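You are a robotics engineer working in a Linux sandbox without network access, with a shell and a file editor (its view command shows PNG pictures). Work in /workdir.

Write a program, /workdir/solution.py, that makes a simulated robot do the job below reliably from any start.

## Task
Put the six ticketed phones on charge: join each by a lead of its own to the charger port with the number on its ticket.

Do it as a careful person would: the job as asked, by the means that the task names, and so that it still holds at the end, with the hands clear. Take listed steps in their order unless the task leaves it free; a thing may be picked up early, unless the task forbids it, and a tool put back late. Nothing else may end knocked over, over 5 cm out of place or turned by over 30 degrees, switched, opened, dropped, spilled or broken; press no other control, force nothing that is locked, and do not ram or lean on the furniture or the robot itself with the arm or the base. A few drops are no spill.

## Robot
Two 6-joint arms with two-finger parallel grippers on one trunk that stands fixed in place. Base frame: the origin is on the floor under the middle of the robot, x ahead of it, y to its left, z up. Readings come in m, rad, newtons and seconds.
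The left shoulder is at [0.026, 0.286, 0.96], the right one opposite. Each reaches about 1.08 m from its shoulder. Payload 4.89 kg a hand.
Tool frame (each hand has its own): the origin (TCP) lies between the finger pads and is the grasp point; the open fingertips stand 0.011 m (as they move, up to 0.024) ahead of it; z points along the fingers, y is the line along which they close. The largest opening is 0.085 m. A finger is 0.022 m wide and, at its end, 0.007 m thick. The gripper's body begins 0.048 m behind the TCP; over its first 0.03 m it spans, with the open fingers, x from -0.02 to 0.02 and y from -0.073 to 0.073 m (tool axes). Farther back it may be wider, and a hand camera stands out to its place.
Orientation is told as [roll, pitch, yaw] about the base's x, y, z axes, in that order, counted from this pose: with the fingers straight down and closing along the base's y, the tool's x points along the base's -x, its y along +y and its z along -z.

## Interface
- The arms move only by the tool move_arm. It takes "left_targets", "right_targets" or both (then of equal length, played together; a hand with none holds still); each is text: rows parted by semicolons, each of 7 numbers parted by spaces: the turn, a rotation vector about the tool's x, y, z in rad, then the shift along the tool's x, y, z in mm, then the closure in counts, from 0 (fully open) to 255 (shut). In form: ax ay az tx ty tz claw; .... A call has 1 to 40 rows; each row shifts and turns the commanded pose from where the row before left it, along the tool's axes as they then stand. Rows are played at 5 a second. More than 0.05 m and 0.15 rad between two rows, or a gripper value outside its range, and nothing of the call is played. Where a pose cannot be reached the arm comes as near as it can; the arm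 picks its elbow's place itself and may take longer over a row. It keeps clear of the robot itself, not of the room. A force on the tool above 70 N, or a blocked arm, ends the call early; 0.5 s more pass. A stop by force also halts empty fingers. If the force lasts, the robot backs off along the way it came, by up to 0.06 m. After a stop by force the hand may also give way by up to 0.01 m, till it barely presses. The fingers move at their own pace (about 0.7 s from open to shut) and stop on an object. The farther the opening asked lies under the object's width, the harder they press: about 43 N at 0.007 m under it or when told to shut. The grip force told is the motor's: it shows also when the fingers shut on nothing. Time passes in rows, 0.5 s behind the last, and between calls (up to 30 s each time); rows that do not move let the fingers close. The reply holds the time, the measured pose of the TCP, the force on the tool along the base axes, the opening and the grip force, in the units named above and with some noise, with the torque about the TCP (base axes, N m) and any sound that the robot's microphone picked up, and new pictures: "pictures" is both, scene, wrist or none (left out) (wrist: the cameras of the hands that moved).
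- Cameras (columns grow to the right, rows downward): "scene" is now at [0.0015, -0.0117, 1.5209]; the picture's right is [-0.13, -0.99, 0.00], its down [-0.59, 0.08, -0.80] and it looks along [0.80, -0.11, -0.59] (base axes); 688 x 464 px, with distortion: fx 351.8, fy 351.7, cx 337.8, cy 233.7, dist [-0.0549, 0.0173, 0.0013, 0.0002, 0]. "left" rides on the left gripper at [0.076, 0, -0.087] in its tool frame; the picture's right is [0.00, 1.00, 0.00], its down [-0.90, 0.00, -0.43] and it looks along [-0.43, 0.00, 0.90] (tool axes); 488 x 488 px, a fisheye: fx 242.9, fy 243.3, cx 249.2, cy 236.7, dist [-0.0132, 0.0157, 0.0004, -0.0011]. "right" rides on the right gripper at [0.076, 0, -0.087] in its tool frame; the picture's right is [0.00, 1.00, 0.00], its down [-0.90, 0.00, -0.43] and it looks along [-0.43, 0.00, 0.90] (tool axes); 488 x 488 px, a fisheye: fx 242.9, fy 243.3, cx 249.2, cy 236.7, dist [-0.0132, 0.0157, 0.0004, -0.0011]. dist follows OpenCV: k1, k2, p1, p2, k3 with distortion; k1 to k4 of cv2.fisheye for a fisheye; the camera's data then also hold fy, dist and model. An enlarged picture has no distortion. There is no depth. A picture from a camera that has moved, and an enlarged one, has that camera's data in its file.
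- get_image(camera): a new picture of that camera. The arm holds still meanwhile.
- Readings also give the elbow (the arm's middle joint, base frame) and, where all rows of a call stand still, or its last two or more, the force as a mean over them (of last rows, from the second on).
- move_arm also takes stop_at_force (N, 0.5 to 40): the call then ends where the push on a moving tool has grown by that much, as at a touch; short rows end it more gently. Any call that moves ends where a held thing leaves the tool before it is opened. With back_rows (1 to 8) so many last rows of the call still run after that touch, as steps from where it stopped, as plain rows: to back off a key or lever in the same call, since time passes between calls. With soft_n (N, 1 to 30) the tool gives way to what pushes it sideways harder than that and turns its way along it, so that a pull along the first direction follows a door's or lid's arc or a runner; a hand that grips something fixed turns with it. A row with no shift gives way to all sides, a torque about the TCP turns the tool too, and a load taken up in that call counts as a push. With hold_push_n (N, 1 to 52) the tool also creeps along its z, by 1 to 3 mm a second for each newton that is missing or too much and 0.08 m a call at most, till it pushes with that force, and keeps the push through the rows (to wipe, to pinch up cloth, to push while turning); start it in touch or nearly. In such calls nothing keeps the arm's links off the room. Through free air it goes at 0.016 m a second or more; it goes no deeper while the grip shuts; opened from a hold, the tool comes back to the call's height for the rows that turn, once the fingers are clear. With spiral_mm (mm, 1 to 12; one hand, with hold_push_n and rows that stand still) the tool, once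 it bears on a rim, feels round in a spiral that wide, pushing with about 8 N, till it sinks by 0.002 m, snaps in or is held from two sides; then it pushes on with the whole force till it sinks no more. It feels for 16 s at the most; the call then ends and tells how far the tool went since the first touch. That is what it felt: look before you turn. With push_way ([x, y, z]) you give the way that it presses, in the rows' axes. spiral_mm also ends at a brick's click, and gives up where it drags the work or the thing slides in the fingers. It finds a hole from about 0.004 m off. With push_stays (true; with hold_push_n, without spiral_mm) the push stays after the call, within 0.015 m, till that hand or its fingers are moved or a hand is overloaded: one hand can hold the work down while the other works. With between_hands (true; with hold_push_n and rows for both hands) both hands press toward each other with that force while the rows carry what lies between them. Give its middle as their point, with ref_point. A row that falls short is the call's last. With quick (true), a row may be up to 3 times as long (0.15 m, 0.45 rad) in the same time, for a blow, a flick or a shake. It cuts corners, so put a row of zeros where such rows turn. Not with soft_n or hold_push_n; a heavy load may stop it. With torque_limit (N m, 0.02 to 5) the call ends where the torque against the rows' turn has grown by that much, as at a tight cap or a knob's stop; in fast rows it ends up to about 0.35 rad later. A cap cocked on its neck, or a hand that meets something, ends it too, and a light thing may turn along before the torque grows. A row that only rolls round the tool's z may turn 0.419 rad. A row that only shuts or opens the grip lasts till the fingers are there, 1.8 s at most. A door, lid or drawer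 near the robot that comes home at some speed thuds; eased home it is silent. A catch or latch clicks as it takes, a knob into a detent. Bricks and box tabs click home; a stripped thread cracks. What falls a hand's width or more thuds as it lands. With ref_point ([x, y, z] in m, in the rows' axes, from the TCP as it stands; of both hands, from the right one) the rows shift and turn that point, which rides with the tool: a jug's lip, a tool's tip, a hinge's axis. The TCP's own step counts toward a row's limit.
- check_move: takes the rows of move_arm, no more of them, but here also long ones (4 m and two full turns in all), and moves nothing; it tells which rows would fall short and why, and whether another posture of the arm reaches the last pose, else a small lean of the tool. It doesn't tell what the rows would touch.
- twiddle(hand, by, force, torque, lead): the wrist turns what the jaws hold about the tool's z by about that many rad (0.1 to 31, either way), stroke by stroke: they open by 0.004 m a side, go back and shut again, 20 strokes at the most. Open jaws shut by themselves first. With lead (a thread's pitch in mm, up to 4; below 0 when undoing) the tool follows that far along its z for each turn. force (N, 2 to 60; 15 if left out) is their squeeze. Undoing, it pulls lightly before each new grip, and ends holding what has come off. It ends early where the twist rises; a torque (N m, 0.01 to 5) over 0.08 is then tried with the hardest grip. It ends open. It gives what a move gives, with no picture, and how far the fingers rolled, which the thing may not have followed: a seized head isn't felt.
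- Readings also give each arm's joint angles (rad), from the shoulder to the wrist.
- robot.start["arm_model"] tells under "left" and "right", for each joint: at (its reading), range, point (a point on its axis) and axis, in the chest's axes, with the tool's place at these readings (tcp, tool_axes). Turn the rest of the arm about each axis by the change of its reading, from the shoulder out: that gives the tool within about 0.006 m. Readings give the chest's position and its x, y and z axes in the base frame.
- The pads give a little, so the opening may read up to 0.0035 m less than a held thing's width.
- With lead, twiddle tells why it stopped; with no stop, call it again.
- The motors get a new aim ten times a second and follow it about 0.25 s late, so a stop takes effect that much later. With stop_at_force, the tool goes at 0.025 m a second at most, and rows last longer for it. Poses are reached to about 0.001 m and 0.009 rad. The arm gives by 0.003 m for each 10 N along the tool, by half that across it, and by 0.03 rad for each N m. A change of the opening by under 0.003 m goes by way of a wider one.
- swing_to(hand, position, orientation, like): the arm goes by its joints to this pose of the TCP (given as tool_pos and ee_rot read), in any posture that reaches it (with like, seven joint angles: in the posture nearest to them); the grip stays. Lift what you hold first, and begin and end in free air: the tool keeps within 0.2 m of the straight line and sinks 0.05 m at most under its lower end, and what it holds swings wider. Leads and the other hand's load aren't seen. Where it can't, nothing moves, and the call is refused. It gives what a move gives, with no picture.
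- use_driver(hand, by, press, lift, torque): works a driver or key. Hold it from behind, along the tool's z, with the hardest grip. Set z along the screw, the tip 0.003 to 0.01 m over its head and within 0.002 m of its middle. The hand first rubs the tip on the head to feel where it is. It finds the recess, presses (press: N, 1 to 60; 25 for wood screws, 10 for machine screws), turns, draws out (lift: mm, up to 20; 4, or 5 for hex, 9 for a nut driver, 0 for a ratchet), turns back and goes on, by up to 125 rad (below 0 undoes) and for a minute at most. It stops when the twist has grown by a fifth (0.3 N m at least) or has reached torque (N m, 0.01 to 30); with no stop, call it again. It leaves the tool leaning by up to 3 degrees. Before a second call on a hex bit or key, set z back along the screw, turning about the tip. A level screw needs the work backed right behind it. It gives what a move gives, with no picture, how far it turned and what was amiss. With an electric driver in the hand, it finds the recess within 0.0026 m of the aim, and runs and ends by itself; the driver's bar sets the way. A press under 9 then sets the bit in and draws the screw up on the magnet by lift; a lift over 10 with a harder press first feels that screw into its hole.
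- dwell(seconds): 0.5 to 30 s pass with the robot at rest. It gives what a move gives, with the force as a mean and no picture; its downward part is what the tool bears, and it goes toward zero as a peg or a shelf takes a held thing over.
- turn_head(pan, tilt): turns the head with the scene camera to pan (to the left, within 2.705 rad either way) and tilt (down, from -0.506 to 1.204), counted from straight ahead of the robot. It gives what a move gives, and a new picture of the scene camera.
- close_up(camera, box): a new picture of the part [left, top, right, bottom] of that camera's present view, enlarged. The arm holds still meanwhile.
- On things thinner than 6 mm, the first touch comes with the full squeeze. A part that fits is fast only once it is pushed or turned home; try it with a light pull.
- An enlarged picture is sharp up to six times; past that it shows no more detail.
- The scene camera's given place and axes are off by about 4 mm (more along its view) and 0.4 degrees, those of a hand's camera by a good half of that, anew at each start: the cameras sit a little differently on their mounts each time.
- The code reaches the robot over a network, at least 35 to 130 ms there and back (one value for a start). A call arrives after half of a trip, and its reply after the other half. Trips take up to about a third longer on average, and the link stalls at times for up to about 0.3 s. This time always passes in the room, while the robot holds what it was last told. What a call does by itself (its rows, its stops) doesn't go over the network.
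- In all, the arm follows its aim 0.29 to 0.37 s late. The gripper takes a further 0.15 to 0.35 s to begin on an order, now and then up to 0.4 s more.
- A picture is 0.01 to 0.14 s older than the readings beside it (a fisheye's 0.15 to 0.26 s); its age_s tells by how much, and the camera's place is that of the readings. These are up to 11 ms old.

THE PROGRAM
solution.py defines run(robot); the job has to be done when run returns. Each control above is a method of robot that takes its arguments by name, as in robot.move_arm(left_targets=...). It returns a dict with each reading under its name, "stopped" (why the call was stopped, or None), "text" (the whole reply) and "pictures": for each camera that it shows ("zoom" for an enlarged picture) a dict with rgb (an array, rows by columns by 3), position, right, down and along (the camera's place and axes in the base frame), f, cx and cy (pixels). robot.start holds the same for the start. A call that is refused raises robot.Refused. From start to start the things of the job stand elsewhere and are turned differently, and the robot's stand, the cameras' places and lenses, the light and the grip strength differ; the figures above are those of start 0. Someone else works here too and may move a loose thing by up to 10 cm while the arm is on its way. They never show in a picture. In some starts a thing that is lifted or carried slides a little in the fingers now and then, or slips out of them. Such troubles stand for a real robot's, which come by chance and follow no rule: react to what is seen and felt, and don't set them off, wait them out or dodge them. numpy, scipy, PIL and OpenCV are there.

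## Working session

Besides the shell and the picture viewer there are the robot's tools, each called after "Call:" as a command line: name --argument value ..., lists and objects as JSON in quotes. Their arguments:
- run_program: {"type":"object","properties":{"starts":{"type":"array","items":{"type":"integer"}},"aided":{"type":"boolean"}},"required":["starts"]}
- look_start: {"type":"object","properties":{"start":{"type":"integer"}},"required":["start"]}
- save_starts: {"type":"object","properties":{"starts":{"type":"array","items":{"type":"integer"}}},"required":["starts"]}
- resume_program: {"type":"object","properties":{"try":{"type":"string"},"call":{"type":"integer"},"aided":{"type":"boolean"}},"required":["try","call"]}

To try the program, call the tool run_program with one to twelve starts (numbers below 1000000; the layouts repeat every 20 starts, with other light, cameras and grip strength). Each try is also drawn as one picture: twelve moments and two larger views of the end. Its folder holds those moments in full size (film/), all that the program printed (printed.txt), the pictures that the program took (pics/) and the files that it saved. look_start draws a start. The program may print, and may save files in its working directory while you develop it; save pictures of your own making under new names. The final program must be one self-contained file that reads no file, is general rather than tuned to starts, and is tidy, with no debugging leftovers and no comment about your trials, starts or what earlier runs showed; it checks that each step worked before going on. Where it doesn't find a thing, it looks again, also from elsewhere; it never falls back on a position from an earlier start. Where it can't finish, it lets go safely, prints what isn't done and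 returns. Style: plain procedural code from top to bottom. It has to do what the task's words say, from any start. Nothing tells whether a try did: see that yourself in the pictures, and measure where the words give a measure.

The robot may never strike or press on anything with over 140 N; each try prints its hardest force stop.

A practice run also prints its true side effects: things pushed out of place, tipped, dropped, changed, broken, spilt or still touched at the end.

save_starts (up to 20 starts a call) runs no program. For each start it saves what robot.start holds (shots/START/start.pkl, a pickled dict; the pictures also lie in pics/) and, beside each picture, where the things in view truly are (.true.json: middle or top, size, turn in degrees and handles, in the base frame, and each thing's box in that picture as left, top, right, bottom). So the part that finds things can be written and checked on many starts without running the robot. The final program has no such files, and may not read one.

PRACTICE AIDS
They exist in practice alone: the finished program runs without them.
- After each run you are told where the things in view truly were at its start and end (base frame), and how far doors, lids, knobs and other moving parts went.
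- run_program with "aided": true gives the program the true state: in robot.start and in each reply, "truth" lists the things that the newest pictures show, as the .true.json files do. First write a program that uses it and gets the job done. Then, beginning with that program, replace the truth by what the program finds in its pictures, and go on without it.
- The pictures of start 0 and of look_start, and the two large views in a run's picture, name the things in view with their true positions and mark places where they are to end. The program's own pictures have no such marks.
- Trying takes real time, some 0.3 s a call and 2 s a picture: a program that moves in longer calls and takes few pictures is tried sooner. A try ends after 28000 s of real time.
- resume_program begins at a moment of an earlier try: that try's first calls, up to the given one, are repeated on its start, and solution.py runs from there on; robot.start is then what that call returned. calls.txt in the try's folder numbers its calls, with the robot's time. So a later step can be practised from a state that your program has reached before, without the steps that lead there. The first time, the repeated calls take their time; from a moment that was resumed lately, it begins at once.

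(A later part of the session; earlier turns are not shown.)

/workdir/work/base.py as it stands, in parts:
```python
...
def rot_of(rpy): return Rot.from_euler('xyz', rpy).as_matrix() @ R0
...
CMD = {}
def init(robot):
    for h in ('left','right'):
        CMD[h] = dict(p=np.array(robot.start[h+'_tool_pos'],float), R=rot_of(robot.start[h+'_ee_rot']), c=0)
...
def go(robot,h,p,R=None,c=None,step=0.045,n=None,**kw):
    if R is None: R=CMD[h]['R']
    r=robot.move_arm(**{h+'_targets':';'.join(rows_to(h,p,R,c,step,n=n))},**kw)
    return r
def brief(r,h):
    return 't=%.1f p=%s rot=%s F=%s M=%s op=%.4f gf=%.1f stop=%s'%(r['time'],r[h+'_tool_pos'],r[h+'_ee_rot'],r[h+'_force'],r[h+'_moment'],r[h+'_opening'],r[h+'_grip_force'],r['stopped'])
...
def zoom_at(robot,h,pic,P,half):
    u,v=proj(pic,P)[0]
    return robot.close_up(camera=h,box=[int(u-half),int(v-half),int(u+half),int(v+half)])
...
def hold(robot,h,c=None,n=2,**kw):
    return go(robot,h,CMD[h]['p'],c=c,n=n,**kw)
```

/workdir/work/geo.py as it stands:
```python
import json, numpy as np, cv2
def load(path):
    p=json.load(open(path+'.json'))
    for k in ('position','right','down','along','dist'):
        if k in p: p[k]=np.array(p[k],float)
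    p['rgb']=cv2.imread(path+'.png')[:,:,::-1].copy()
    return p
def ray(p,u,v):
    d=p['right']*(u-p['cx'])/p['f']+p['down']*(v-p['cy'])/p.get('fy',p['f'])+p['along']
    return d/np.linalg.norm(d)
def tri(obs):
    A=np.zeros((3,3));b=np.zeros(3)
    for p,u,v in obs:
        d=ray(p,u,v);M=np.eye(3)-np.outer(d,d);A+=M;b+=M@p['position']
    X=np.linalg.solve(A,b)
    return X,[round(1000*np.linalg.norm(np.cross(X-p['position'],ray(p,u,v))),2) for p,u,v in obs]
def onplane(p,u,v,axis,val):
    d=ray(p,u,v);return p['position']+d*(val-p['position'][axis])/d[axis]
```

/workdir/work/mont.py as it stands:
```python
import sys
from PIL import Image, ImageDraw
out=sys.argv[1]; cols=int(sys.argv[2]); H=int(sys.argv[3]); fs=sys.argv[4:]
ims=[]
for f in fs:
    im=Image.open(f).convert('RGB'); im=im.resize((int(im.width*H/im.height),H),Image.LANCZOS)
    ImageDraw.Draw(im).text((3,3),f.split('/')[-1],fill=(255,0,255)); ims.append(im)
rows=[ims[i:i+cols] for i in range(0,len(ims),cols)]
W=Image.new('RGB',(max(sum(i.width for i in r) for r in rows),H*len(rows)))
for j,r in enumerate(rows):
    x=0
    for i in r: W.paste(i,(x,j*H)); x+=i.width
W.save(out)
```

View /workdir/work/m.png

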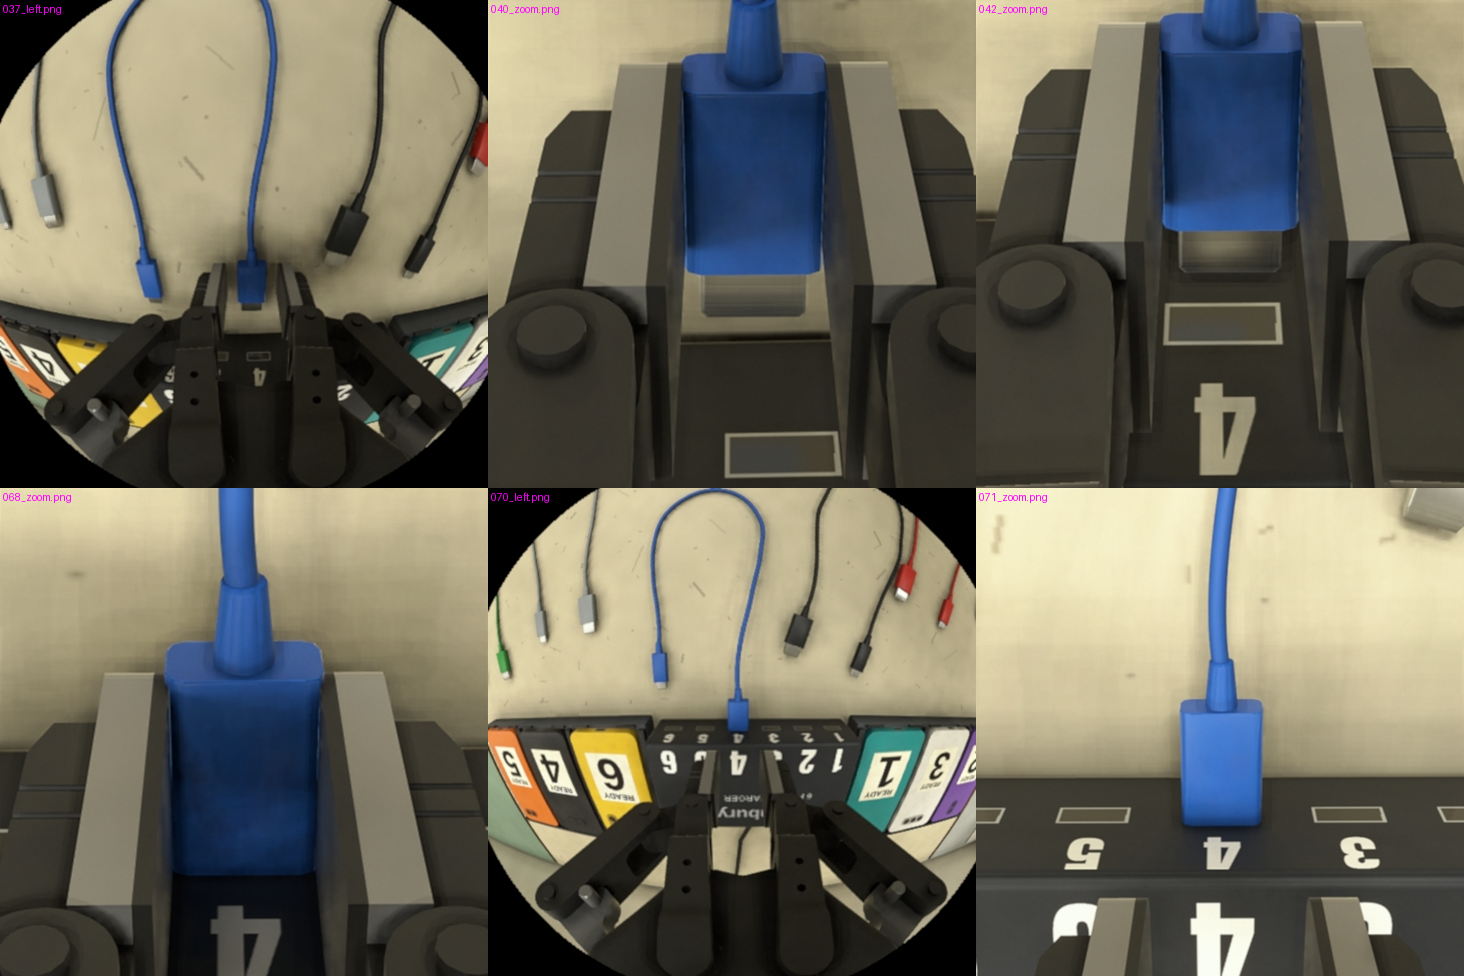

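```bash
cd /workdir
cat >> work/base.py <<'EOF'
def heard(r): return [l for l in r['text'].split('\n') if 'heard' in l]
def exact(robot,h,p,R=None,it=2):
    if R is None: R=CMD[h]['R']
    r=go(robot,h,p,R)
    for i in range(it):
        e=np.array(p)-r[h+'_tool_pos']
        if np.abs(e).max()<0.0002: break
        r=go(robot,h,CMD[h]['p']+e,n=1)
    return r
EOF
cat work/base.py > solution.py; cat >> solution.py <<'EOF'
def trial(robot,h,base,x_face,depth,dy,dz,yaw,reach):
    R=rot_of([0,0,yaw]); d=np.array([np.cos(yaw),np.sin(yaw),0])
    p=np.array([x_face-0.003,base[0]+dy,base[1]+dz])+np.array([reach,0,0])-reach*d
    r=exact(robot,h,p,R); p0=np.array(r[h+'_tool_pos'])
    r=go(robot,h,CMD[h]['p']+[0.003+depth,0,0],n=5)
    q=np.array(r[h+'_tool_pos'])
    print('dy %.1f dz %.1f yaw %.2f start err %s -> in %.1f dy %.1f dz %.1f F %s'%(dy*1e3,dz*1e3,yaw,np.round((p0-p)*1e3,1),(q[0]-p[0]-0.003)*1e3,(q[1]-p[1])*1e3,(q[2]-p[2])*1e3,r[h+'_force']),heard(r))
    r=go(robot,h,p-[0.003,0,0],n=4)
def run(robot):
    init(robot)
    r=go(robot,'right',[0.5,-0.35,1.05])
    h='left'
    r=go(robot,h,[0.616,0.049,0.80],rot_of([0,0,-0.017]),c=170)
    r=exact(robot,h,[0.616,0.049,0.7655])
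    r=hold(robot,h,c=255,n=1); print(brief(r,h))
    r=go(robot,h,[0.616,0.049,0.784],n=4)
    for dy,dz,yaw in [(0,0,0),(1,0,0),(-1,0,0),(0,1,0),(0,-1,0),(0,0,.05),(0,0,.1),(0,0,.17),(1.5,0,0),(-1.5,0,0),(0,1.5,0),(0,-1.5,0),(2,0,0),(-2,0,0),(0,2,0),(0,-2,0),(3,0,0),(0,3,0),(0,0,0)]:
        trial(robot,h,(0.0522,0.7837),0.640,0.006,dy/1e3,dz/1e3,yaw,0.025)
    r=go(robot,h,[0.616,0.049,0.784],rot_of([0,0,0]),pictures='wrist')
    z=zoom_at(robot,h,r['pictures'][h],[0.63,0.049,0.763],45)
    r=go(robot,h,[0.616,0.049,0.7665])
    r=hold(robot,h,c=180,n=1)
    r=go(robot,h,[0.616,0.049,0.80])
    r=go(robot,h,[0.614,-0.011,0.80],rot_of([0,0,-0.017]))
    r=exact(robot,h,[0.614,-0.011,0.7655])
    r=hold(robot,h,c=255,n=1); print(brief(r,h))
    r=go(robot,h,[0.614,-0.011,0.80],n=4)
    r=go(robot,h,[0.61,-0.0685,0.787],rot_of([0,0,0]))
    r=go(robot,h,[0.635,-0.0685,0.787],pictures='wrist'); print(brief(r,h))
    z=zoom_at(robot,h,r['pictures'][h],[0.65,-0.0685,0.765],45)
    for dy,dz,yaw in [(0,0,0),(1,0,0),(-1,0,0),(0,1,0),(0,-1,0),(0,0,.05),(0,0,.1),(0,0,.17),(1.5,0,0),(-1.5,0,0),(0,1.5,0),(0,-1.5,0),(2,0,0),(-2,0,0),(0,2,0),(0,-2,0),(3,0,0),(0,3,0),(0,0,0)]:
        trial(robot,h,(-0.0683,0.787),0.641,0.005,dy/1e3,dz/1e3,yaw,0.024)
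    r=go(robot,h,[0.635,-0.0685,0.787],pictures='wrist'); print(brief(r,h))
    z=zoom_at(robot,h,r['pictures'][h],[0.65,-0.0685,0.765],45)
EOF
```

```text
(no output)
```

Call:
run_program --starts '[3]'

```text
start 3: the program ran to its end; ended at 234 s after 211 calls; force stops 0; side effects: blue usb lead c is still touched; picture: runs/005_start3/film.png
truly, at the start (base frame, m): white charging lead middle [0.431, 0.37, 0.742]; large white plug middle [0.525, 0.322, 0.744], turned -101.0 degrees; small white plug middle [0.535, 0.381, 0.743], turned -101.0 degrees; red charging lead middle [0.444, 0.257, 0.742]; large red plug middle [0.531, 0.197, 0.744], turned -108.0 degrees; small red plug middle [0.548, 0.255, 0.743], turned -108.0 degrees; black charging lead middle [0.501, 0.154, 0.742]; large black plug middle [0.59, 0.099, 0.744], turned -107.0 degrees; small black plug middle [0.606, 0.157, 0.743], turned -107.0 degrees; blue charging lead middle [0.518, 0.021, 0.742]; large blue plug middle [0.62, 0.049, 0.744], turned -91.0 degrees; small blue plug middle [0.617, -0.011, 0.743], turned -91.0 degrees; grey charging lead middle [0.462, -0.108, 0.742]; large grey plug middle [0.562, -0.075, 0.744], turned -88.0 degrees; small grey plug middle [0.562, -0.135, 0.743], turned -88.0 degrees; green charging lead middle [0.492, -0.245, 0.742]
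truly, at the end (base frame, m): white charging lead middle [0.431, 0.37, 0.742]; large white plug middle [0.525, 0.322, 0.744], turned -101.0 degrees; small white plug middle [0.535, 0.381, 0.743], turned -101.0 degrees; red charging lead middle [0.444, 0.257, 0.742]; large red plug middle [0.531, 0.197, 0.744], turned -108.0 degrees; small red plug middle [0.548, 0.255, 0.743], turned -108.0 degrees; black charging lead middle [0.501, 0.154, 0.742]; large black plug middle [0.59, 0.099, 0.744], turned -107.0 degrees; small black plug middle [0.606, 0.157, 0.743], turned -107.0 degrees; blue charging lead middle [0.533, -0.031, 0.748]; large blue plug middle [0.621, 0.047, 0.744], turned -67.0 degrees; small blue plug middle [0.638, -0.068, 0.766], turned -90.0 degrees; grey charging lead middle [0.462, -0.108, 0.742]; large grey plug middle [0.562, -0.075, 0.744], turned -88.0 degrees; small grey plug middle [0.562, -0.135, 0.743], turned -88.0 degrees; green charging lead middle [0.492, -0.245, 0.742]
] -> in 0.8 dy -0.5 dz 0.0 F [-13.1, 0.9, 2.3] []
dy 0.0 dz 3.0 yaw 0.00 start err [ 1.2 -0.5 -0.3] -> in 4.1 dy -0.5 dz -1.0 F [-9.2, 1.7, -0.5] []
dy 0.0 dz 0.0 yaw 0.00 start err [-0.1 -0.4 -0.5] -> in 3.7 dy -0.4 dz 0.9 F [-6.5, 1.2, 2.8] []
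t=123.2 p=[0.6136, -0.0109, 0.765] rot=[-0.002, 0.002, -0.016] F=[-0.1, 0.6, -0.8] M=[0.03, 0.0, -0.01] op=0.0125 gf=24.0 stop=None
t=126.5 p=[0.6341, -0.0693, 0.7873] rot=[0.002, 0.003, 0.0] F=[-0.1, -1.0, -0.1] M=[0.05, -0.01, 0.02] op=0.0125 gf=23.8 stop=None
dy 0.0 dz 0.0 yaw 0.00 start err [ 0.6 -0.4  1. ] -> in 2.9 dy -0.2 dz -0.6 F [-7.0, -1.5, -0.8] []
dy 1.0 dz 0.0 yaw 0.00 start err [ 0.2 -0.5  0.5] -> in 3.2 dy -0.3 dz -0.7 F [-6.1, 1.6, -1.8] []
dy -1.0 dz 0.0 yaw 0.00 start err [ 0.1 -0.1  0.4] -> in 2.8 dy 0.5 dz -0.5 F [-6.8, 2.2, -1.7] []
dy 0.0 dz 1.0 yaw 0.00 start err [-0.6 -0.2 -0.7] -> in 2.3 dy -0.1 dz -1.4 F [-4.7, -0.5, -1.0] []
dy 0.0 dz -1.0 yaw 0.00 start err [ 0.5 -0.2  0. ] -> in 3.1 dy -0.4 dz 0.2 F [-5.9, 0.8, 3.6] []
dy 0.0 dz 0.0 yaw 0.05 start err [0.2 0.4 0. ] -> in 2.6 dy -0.5 dz -0.1 F [-6.0, 1.3, 0.1] []
dy 0.0 dz 0.0 yaw 0.10 start err [-0.3  0.1 -0.1] -> in 2.8 dy -0.9 dz -0.5 F [-5.4, 0.3, -1.2] []
dy 0.0 dz 0.0 yaw 0.17 start err [-1.   0.3 -0.4] -> in 2.8 dy 0.4 dz -0.4 F [-6.0, 0.5, 0.8] []
dy 1.5 dz 0.0 yaw 0.00 start err [ 0.2 -0.4 -0.8] -> in 2.1 dy -0.5 dz -0.3 F [-6.7, -2.5, 0.4] []
dy -1.5 dz 0.0 yaw 0.00 start err [-0.2  0.5 -0.5] -> in 2.9 dy 0.7 dz -0.2 F [-7.5, 0.2, 2.3] []
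dy 0.0 dz 1.5 yaw 0.00 start err [0.5 0.8 0.2] -> in 2.5 dy 0.5 dz -1.4 F [-4.3, -0.8, -1.1] []
dy 0.0 dz -1.5 yaw 0.00 start err [ 0.7  0.8 -0. ] -> in 3.3 dy 0.1 dz 0.7 F [-5.9, 1.2, 3.7] []
dy 2.0 dz 0.0 yaw 0.00 start err [ 0.1  0.2 -0.4] -> in 1.8 dy -0.3 dz -0.8 F [-10.3, -0.2, 2.0] []
dy -2.0 dz 0.0 yaw 0.00 start err [ 0.3 -0.6 -0.8] -> in 1.7 dy -0.8 dz -0.3 F [-8.2, -0.3, 1.5] []
dy 0.0 dz 2.0 yaw 0.00 start err [-0.3 -0.9  0.7] -> in 1.9 dy -1.2 dz 0.1 F [-9.0, 0.3, 1.7] []
dy 0.0 dz -2.0 yaw 0.00 start err [-0.3  0.3  0.7] -> in 3.2 dy -0.1 dz 0.9 F [-6.2, 1.0, 4.0] []
dy 3.0 dz 0.0 yaw 0.00 start err [ 0.3 -0.4 -0.2] -> in 1.8 dy -0.4 dz -0.3 F [-12.1, 1.0, 1.6] []
dy 0.0 dz 3.0 yaw 0.00 start err [0.4 0.2 0.2] -> in 1.7 dy -0.9 dz -0.6 F [-9.8, 0.8, 0.0] []
dy 0.0 dz 0.0 yaw 0.00 start err [0.8 0.8 0.3] -> in 3.3 dy 0.3 dz -0.8 F [-6.6, -0.2, 0.8] []
t=233.4 p=[0.6344, -0.0685, 0.7873] rot=[0.0, 0.002, -0.001] F=[-0.2, 0.3, -0.4] M=[0.01, 0.0, -0.02] op=0.0125 gf=23.5 stop=None
```

```bash
cd /workdir; d=$(ls -d runs/* | tail -1); cat $d/printed.txt | cut -c1-220; python3 work/mont.py work/m.png 3 400 $d/pics/*zoom.png
```

```text
t=7.8 p=[0.6155, 0.0485, 0.7651] rot=[0.0, 0.002, -0.017] F=[0.3, -0.5, 0.5] M=[0.0, 0.0, 0.03] op=0.0159 gf=23.9 stop=None
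dy 0.0 dz 0.0 yaw 0.00 start err [ 0.3 -0.1  0. ] -> in 3.3 dy 0.1 dz -0.6 F [-6.8, -0.3, 1.2] []
dy 1.0 dz 0.0 yaw 0.00 start err [ 0.3 -0.1  0.4] -> in 2.6 dy -0.1 dz -0.3 F [-5.7, -2.3, 0.2] []
dy -1.0 dz 0.0 yaw 0.00 start err [0.8 0.6 0.1] -> in 3.4 dy 0.5 dz -0.6 F [-7.5, 2.1, 3.1] []
dy 0.0 dz 1.0 yaw 0.00 start err [0.1 0.  0.1] -> in 3.2 dy -0.1 dz -0.5 F [-6.1, 0.0, -0.3] []
dy 0.0 dz -1.0 yaw 0.00 start err [-1.  -1.  -0.1] -> in 3.2 dy -0.7 dz 0.5 F [-6.3, 3.2, 4.6] []
dy 0.0 dz 0.0 yaw 0.05 start err [-0.4  0.7  0.4] -> in 3.3 dy 0.2 dz -0.2 F [-7.7, -0.1, -0.7] []
dy 0.0 dz 0.0 yaw 0.10 start err [-0.5 -0.1 -0.1] -> in 3.5 dy -0.0 dz -0.1 F [-7.4, -1.2, 2.9] []
dy 0.0 dz 0.0 yaw 0.17 start err [ 0.5  0.6 -0.1] -> in 3.7 dy 0.4 dz -0.1 F [-7.0, 0.2, 2.4] []
dy 1.5 dz 0.0 yaw 0.00 start err [-0.4  0.3 -0.5] -> in 0.4 dy 0.1 dz -0.6 F [-16.2, 0.6, 3.4] []
dy -1.5 dz 0.0 yaw 0.00 start err [-0.3  0.1  0. ] -> in 3.5 dy 0.8 dz -0.2 F [-8.9, 2.1, 1.8] []
dy 0.0 dz 1.5 yaw 0.00 start err [0.  0.2 0. ] -> in 3.4 dy -0.3 dz -0.6 F [-6.9, 0.7, 2.0] []
dy 0.0 dz -1.5 yaw 0.00 start err [ 1.   1.  -0.2] -> in 0.6 dy 0.0 dz -1.0 F [-16.2, 0.3, 3.0] []
dy 2.0 dz 0.0 yaw 0.00 start err [0.2 0.4 0.1] -> in 0.8 dy -0.1 dz -0.2 F [-16.6, 1.1, 3.5] []
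dy -2.0 dz 0.0 yaw 0.00 start err [ 0.3 -0.5  0.5] -> in 3.8 dy 1.3 dz 0.0 F [-8.4, 5.1, 1.3] []
dy 0.0 dz 2.0 yaw 0.00 start err [-0.6  0.  -0.1] -> in 3.4 dy 0.1 dz -0.7 F [-6.2, -2.1, -0.7] []
dy 0.0 dz -2.0 yaw 0.00 start err [0.  0.7 0.3] -> in 1.0 dy 0.1 dz -0.5 F [-15.2, 0.4, 3.1] []
dy 3.0 dz 0.0 yaw 0.00 start err [-0.7 -0.3  0.3] -> in 0.8 dy -0.5 dz 0.0 F [-13.1, 0.9, 2.3] []
dy 0.0 dz 3.0 yaw 0.00 start err [ 1.2 -0.5 -0.3] -> in 4.1 dy -0.5 dz -1.0 F [-9.2, 1.7, -0.5] []
dy 0.0 dz 0.0 yaw 0.00 start err [-0.1 -0.4 -0.5] -> in 3.7 dy -0.4 dz 0.9 F [-6.5, 1.2, 2.8] []
t=123.2 p=[0.6136, -0.0109, 0.765] rot=[-0.002, 0.002, -0.016] F=[-0.1, 0.6, -0.8] M=[0.03, 0.0, -0.01] op=0.0125 gf=24.0 stop=None
t=126.5 p=[0.6341, -0.0693, 0.7873] rot=[0.002, 0.003, 0.0] F=[-0.1, -1.0, -0.1] M=[0.05, -0.01, 0.02] op=0.0125 gf=23.8 stop=None
dy 0.0 dz 0.0 yaw 0.00 start err [ 0.6 -0.4  1. ] -> in 2.9 dy -0.2 dz -0.6 F [-7.0, -1.5, -0.8] []
dy 1.0 dz 0.0 yaw 0.00 start err [ 0.2 -0.5  0.5] -> in 3.2 dy -0.3 dz -0.7 F [-6.1, 1.6, -1.8] []
dy -1.0 dz 0.0 yaw 0.00 start err [ 0.1 -0.1  0.4] -> in 2.8 dy 0.5 dz -0.5 F [-6.8, 2.2, -1.7] []
dy 0.0 dz 1.0 yaw 0.00 start err [-0.6 -0.2 -0.7] -> in 2.3 dy -0.1 dz -1.4 F [-4.7, -0.5, -1.0] []
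dy 0.0 dz -1.0 yaw 0.00 start err [ 0.5 -0.2  0. ] -> in 3.1 dy -0.4 dz 0.2 F [-5.9, 0.8, 3.6] []
dy 0.0 dz 0.0 yaw 0.05 start err [0.2 0.4 0. ] -> in 2.6 dy -0.5 dz -0.1 F [-6.0, 1.3, 0.1] []
dy 0.0 dz 0.0 yaw 0.10 start err [-0.3  0.1 -0.1] -> in 2.8 dy -0.9 dz -0.5 F [-5.4, 0.3, -1.2] []
dy 0.0 dz 0.0 yaw 0.17 start err [-1.   0.3 -0.4] -> in 2.8 dy 0.4 dz -0.4 F [-6.0, 0.5, 0.8] []
dy 1.5 dz 0.0 yaw 0.00 start err [ 0.2 -0.4 -0.8] -> in 2.1 dy -0.5 dz -0.3 F [-6.7, -2.5, 0.4] []
dy -1.5 dz 0.0 yaw 0.00 start err [-0.2  0.5 -0.5] -> in 2.9 dy 0.7 dz -0.2 F [-7.5, 0.2, 2.3] []
dy 0.0 dz 1.5 yaw 0.00 start err [0.5 0.8 0.2] -> in 2.5 dy 0.5 dz -1.4 F [-4.3, -0.8, -1.1] []
dy 0.0 dz -1.5 yaw 0.00 start err [ 0.7  0.8 -0. ] -> in 3.3 dy 0.1 dz 0.7 F [-5.9, 1.2, 3.7] []
dy 2.0 dz 0.0 yaw 0.00 start err [ 0.1  0.2 -0.4] -> in 1.8 dy -0.3 dz -0.8 F [-10.3, -0.2, 2.0] []
dy -2.0 dz 0.0 yaw 0.00 start err [ 0.3 -0.6 -0.8] -> in 1.7 dy -0.8 dz -0.3 F [-8.2, -0.3, 1.5] []
dy 0.0 dz 2.0 yaw 0.00 start err [-0.3 -0.9  0.7] -> in 1.9 dy -1.2 dz 0.1 F [-9.0, 0.3, 1.7] []
dy 0.0 dz -2.0 yaw 0.00 start err [-0.3  0.3  0.7] -> in 3.2 dy -0.1 dz 0.9 F [-6.2, 1.0, 4.0] []
dy 3.0 dz 0.0 yaw 0.00 start err [ 0.3 -0.4 -0.2] -> in 1.8 dy -0.4 dz -0.3 F [-12.1, 1.0, 1.6] []
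dy 0.0 dz 3.0 yaw 0.00 start err [0.4 0.2 0.2] -> in 1.7 dy -0.9 dz -0.6 F [-9.8, 0.8, 0.0] []
dy 0.0 dz 0.0 yaw 0.00 start err [0.8 0.8 0.3] -> in 3.3 dy 0.3 dz -0.8 F [-6.6, -0.2, 0.8] []
t=233.4 p=[0.6344, -0.0685, 0.7873] rot=[0.0, 0.002, -0.001] F=[-0.2, 0.3, -0.4] M=[0.01, 0.0, -0.02] op=0.0125 gf=23.5 stop=None
```

```bash
cd /workdir
cat >> work/geo.py <<'EOF'
def proj(pic,P):
    P=np.asarray(P,float)-pic['position']
    x,y,z=P@pic['right'],P@pic['down'],P@pic['along']
    fy=pic.get('fy',pic['f']); m=pic.get('model')
    if m=='fisheye':
        r=np.hypot(x,y)+1e-12; th=np.arctan2(r,z); k=pic['dist']
        d=th*(1+k[0]*th**2+k[1]*th**4+k[2]*th**6+k[3]*th**8); a,b=x/r*d,y/r*d
    else:
        a,b=x/z,y/z
        if m:
            k1,k2,p1,p2,k3=pic['dist']; r2=a*a+b*b; s=1+k1*r2+k2*r2**2+k3*r2**3
            a,b=a*s+2*p1*a*b+p2*(r2+2*a*a), b*s+p1*(r2+2*b*b)+2*p2*a*b
    return np.stack([pic['f']*a+pic['cx'],fy*b+pic['cy']],-1)
def top(pic,x0,x1,y0,y1,z,res):
    xs=np.arange(x1,x0,-res); ys=np.arange(y1,y0,-res)
    P=np.stack(np.broadcast_arrays(xs[:,None],ys[None,:],z),-1)
    uv=proj(pic,P).astype(np.float32)
    return cv2.remap(pic['rgb'],uv[...,0],uv[...,1],cv2.INTER_CUBIC)
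def save(n,im): cv2.imwrite(n,np.clip(im,0,255).astype(np.uint8)[...,::-1] if im.ndim==3 else im)
EOF
cat > work/t2.py <<'EOF'
import sys; sys.path.insert(0,'work')
from geo import *
p=load('runs/002_start3/pics/001_zoom')
save('work/m.png',top(p,0.60,0.86,-0.33,0.47,0.7695,0.0005))
D='runs/003_start3/pics/'
np.set_printoptions(precision=4,suppress=True)
for n,u,v in [('019',291,271.5),('022',292,269.5),('025',294,268),('029',217,272.5),('032',214,269.5),('035',213,270)]:
    print(n,onplane(load(D+n+'_zoom'),u,v,2,0.765))
a=load(D+'009_zoom');c=load(D+'012_zoom')
print('top num 4',tri([(a,227,311),(c,223,323)]),tri([(a,227,360),(c,223,383)]))
print('top edge',tri([(a,227,296),(c,223,306)]),'bottom edge',tri([(a,227,242),(c,223,244)]))
print(onplane(a,14,297,2,0.786),onplane(a,46,242,2,0.74),onplane(a,446,242,2,0.74),onplane(a,227,473,2,0.786))
e=load(D+'019_zoom'); print('rack bottom',onplane(e,114,217,2,0.74), onplane(load(D+'025_zoom'),462,210,2,0.74),onplane(load(D+'035_zoom'),44,215,2,0.74))
EOF
python3 work/t2.py
```

```text
019 [0.6664 0.1998 0.765 ]
022 [0.6666 0.2803 0.765 ]
025 [0.666 0.36  0.765]
029 [ 0.6665 -0.0664  0.765 ]
032 [ 0.6663 -0.1468  0.765 ]
035 [ 0.666  -0.2271  0.765 ]
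top num 4 (array([0.674 , 0.0576, 0.784 ]), [np.float64(0.01), np.float64(0.01)]) (array([0.6951, 0.057 , 0.7844]), [np.float64(0.07), np.float64(0.07)])
top edge (array([0.6709, 0.0573, 0.7793]), [np.float64(0.01), np.float64(0.01)]) bottom edge (array([0.6578, 0.0566, 0.763 ]), [np.float64(0.21), np.float64(0.21)])
[ 0.6674 -0.0137  0.786 ] [ 0.6688 -0.023   0.74  ] [0.6681 0.1481 0.74  ] [0.7532 0.0553 0.786 ]
rack bottom [0.6647 0.1579 0.74  ] [0.6638 0.402  0.74  ] [ 0.6642 -0.269   0.74  ]
```

View /workdir/work/m.png

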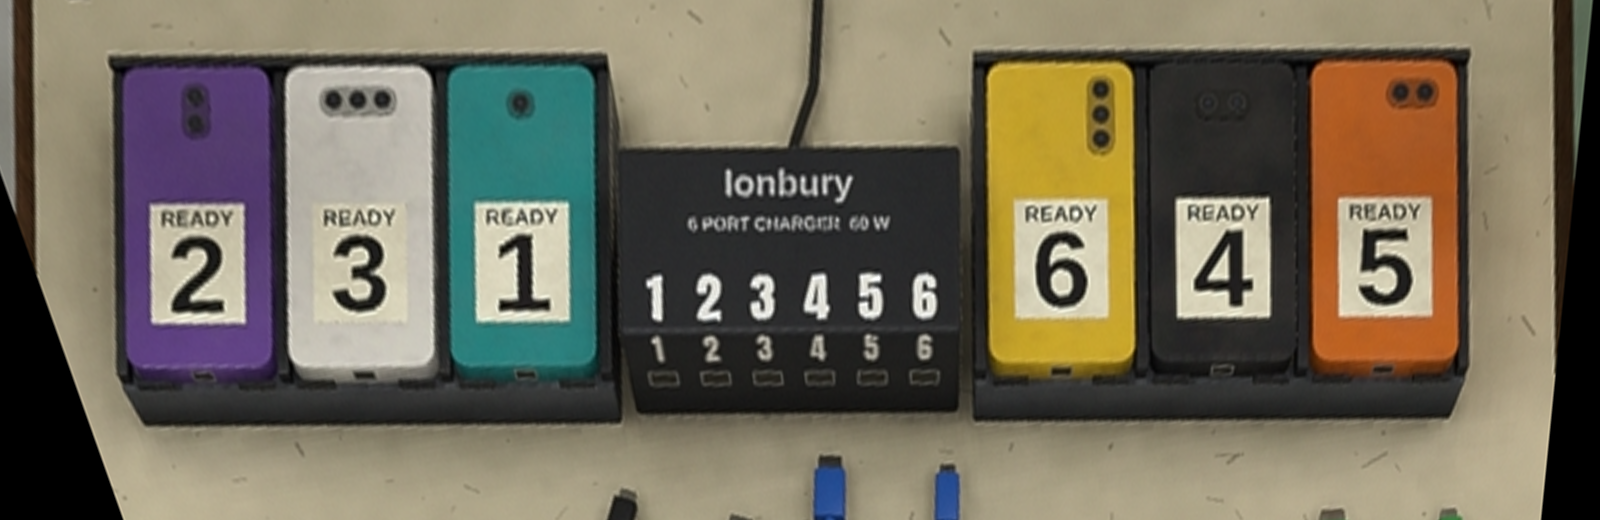

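```bash
cd /workdir
cat > work/t3.py <<'EOF'
import sys; sys.path.insert(0,'work')
from geo import *
p=load('runs/002_start3/pics/001_zoom')
im=top(p,0.60,0.86,-0.33,0.47,0.7695,0.0005).mean(2)
arts={}
for d,u in zip((2,3,1,6,4,5),(198,360,523,1061,1223,1386)):
    c=im[228:316,u-38:u+38]; m=(c<(c.max()+c.min())/2).astype(np.uint8)
    n,l,st,_=cv2.connectedComponentsWithStats(m); k=1+st[1:,4].argmax(); x,y,w,h=st[k,:4]; print(d,w/2,h/2,(x+w/2-38)/2,y+h/2+228)
    a=cv2.resize((l==k)[y:y+h,x:x+w].astype(np.float32),(10,14),interpolation=cv2.INTER_AREA)
    arts[d]=[''.join('#' if v>.5 else '.' for v in r) for r in a]
for i in range(14): print(' '.join(arts[d][i] for d in range(1,7)))
EOF
python3 work/t3.py
```

```text
2 26.0 38.5 0.0 274.5
3 26.5 38.5 -0.25 273.5
1 25.5 38.5 0.75 272.5
6 25.5 38.0 0.25 270.0
4 29.5 38.5 0.25 268.5
5 26.5 38.0 -0.25 267.0
...###.... ..#####... ...####... .....###.. .########. ...#####..
.#####.... .########. .########. .....###.. .########. ..#######.
######.... ####..###. .###..###. ....####.. .##....... .###..###.
##..##.... ###....### ###....### ...##.##.. .##....... ###.......
....##.... .......### .......##. ...##.##.. .##....... ###.......
....##.... ......###. ......###. ..##..##.. .#######.. ###.####..
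....##.... .....####. ....####.. ..##..##.. #########. #########.
....###... ....####.. ....#####. .##...##.. ###...#### ###....###
....###... ...###.... .......### ##....##.. .......### ###....###
....##.... ..###..... .......### ########## .......### ###....###
....###... .###...... ###....### ########## .......### ###....###
....###... ####...... ####..#### ......##.. ###...#### .###..####
########## ########## .########. ......##.. .########. ..#######.
########## ########## ...#####.. ......##.. ..#####... ...#####..
```

```bash
cd /workdir; cat > work/t4.py <<'EOF'
import sys; sys.path.insert(0,'work')
from geo import *
def front(p,y,z,x=0.6663,res=0.00005,w=0.011,h=0.006):
    ys=y-np.arange(-w,w,res); zs=z-np.arange(-h,h,res)
    P=np.stack(np.broadcast_arrays(x,ys[None,:],zs[:,None]),-1)
    uv=proj(p,P).astype(np.float32)
    return cv2.remap(p['rgb'],uv[...,0],uv[...,1],cv2.INTER_CUBIC)
D='runs/003_start3/pics/'
ims=[front(load('runs/004_start3/pics/042_zoom'),0.0537,0.7624),front(load(D+'006_zoom'),0.0537,0.7624),front(load(D+'016_zoom'),0.1998,0.765),front(load(D+'022_zoom'),0.2803,0.765)]
for im in (ims[0],ims[2]):
    g=im.mean(2); print(g[100:140].mean(0)[40:-40:4].astype(int)); print(g[:,180:260].mean(1)[30:-30:3].astype(int))
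save('work/m.png',np.hstack(ims))
EOF
python3 work/t4.py
```

```text
[ 46  47  46  45  45  45  45  43  85 146 149 147 113  69  69  69  69  69
  69  69  69  69  69  69  69  69  69  69  69  70  70  70  71  70  71  70
  70  70  71  71  70  71  70  71  71  70  71  71  70  71  71  70  71  71
  70  71  71  70  70  71  70  71  71  70  71  71  70  71  71  71  71  71
  70  70  71  70  67  75 123 131 118  58  37  39  38  48  57  53  51  50]
[ 42  42  42  41  40  40  40  41  41  41  39  43  69 113 140 140 120  90
  72  70  71  72  72  71  71  72  72  72  71  71  70  71  71  70  70  69
  70  70  69  69  69  69  69  69  68  68  68  68  68  68  68  68  66  72
  96 127 145 137 105  65]
[55 55 55 55 54 54 55 54 54 54 54 54 54 54 54 54 54 52 58 78 94 86 60 40
 38 40 40 41 40 41 40 41 40 40 41 40 40 40 41 40 40 40 40 40 40 40 40 40
 40 40 40 40 40 40 40 40 40 40 40 40 40 39 40 40 40 40 40 39 40 55 79 87
 72 54 50 50 50 50 50 50 51 51 51 51 51 51 51 51 51 51]
[89 76 63 57 56 56 56 56 57 56 56 55 56 60 71 83 89 87 75 57 45 39 40 40
 40 40 40 40 40 40 40 40 40 40 41 40 40 41 40 40 39 44 57 73 85 86 75 58
 40 32 31 30 29 28 26 24 22 23 28 34]
```

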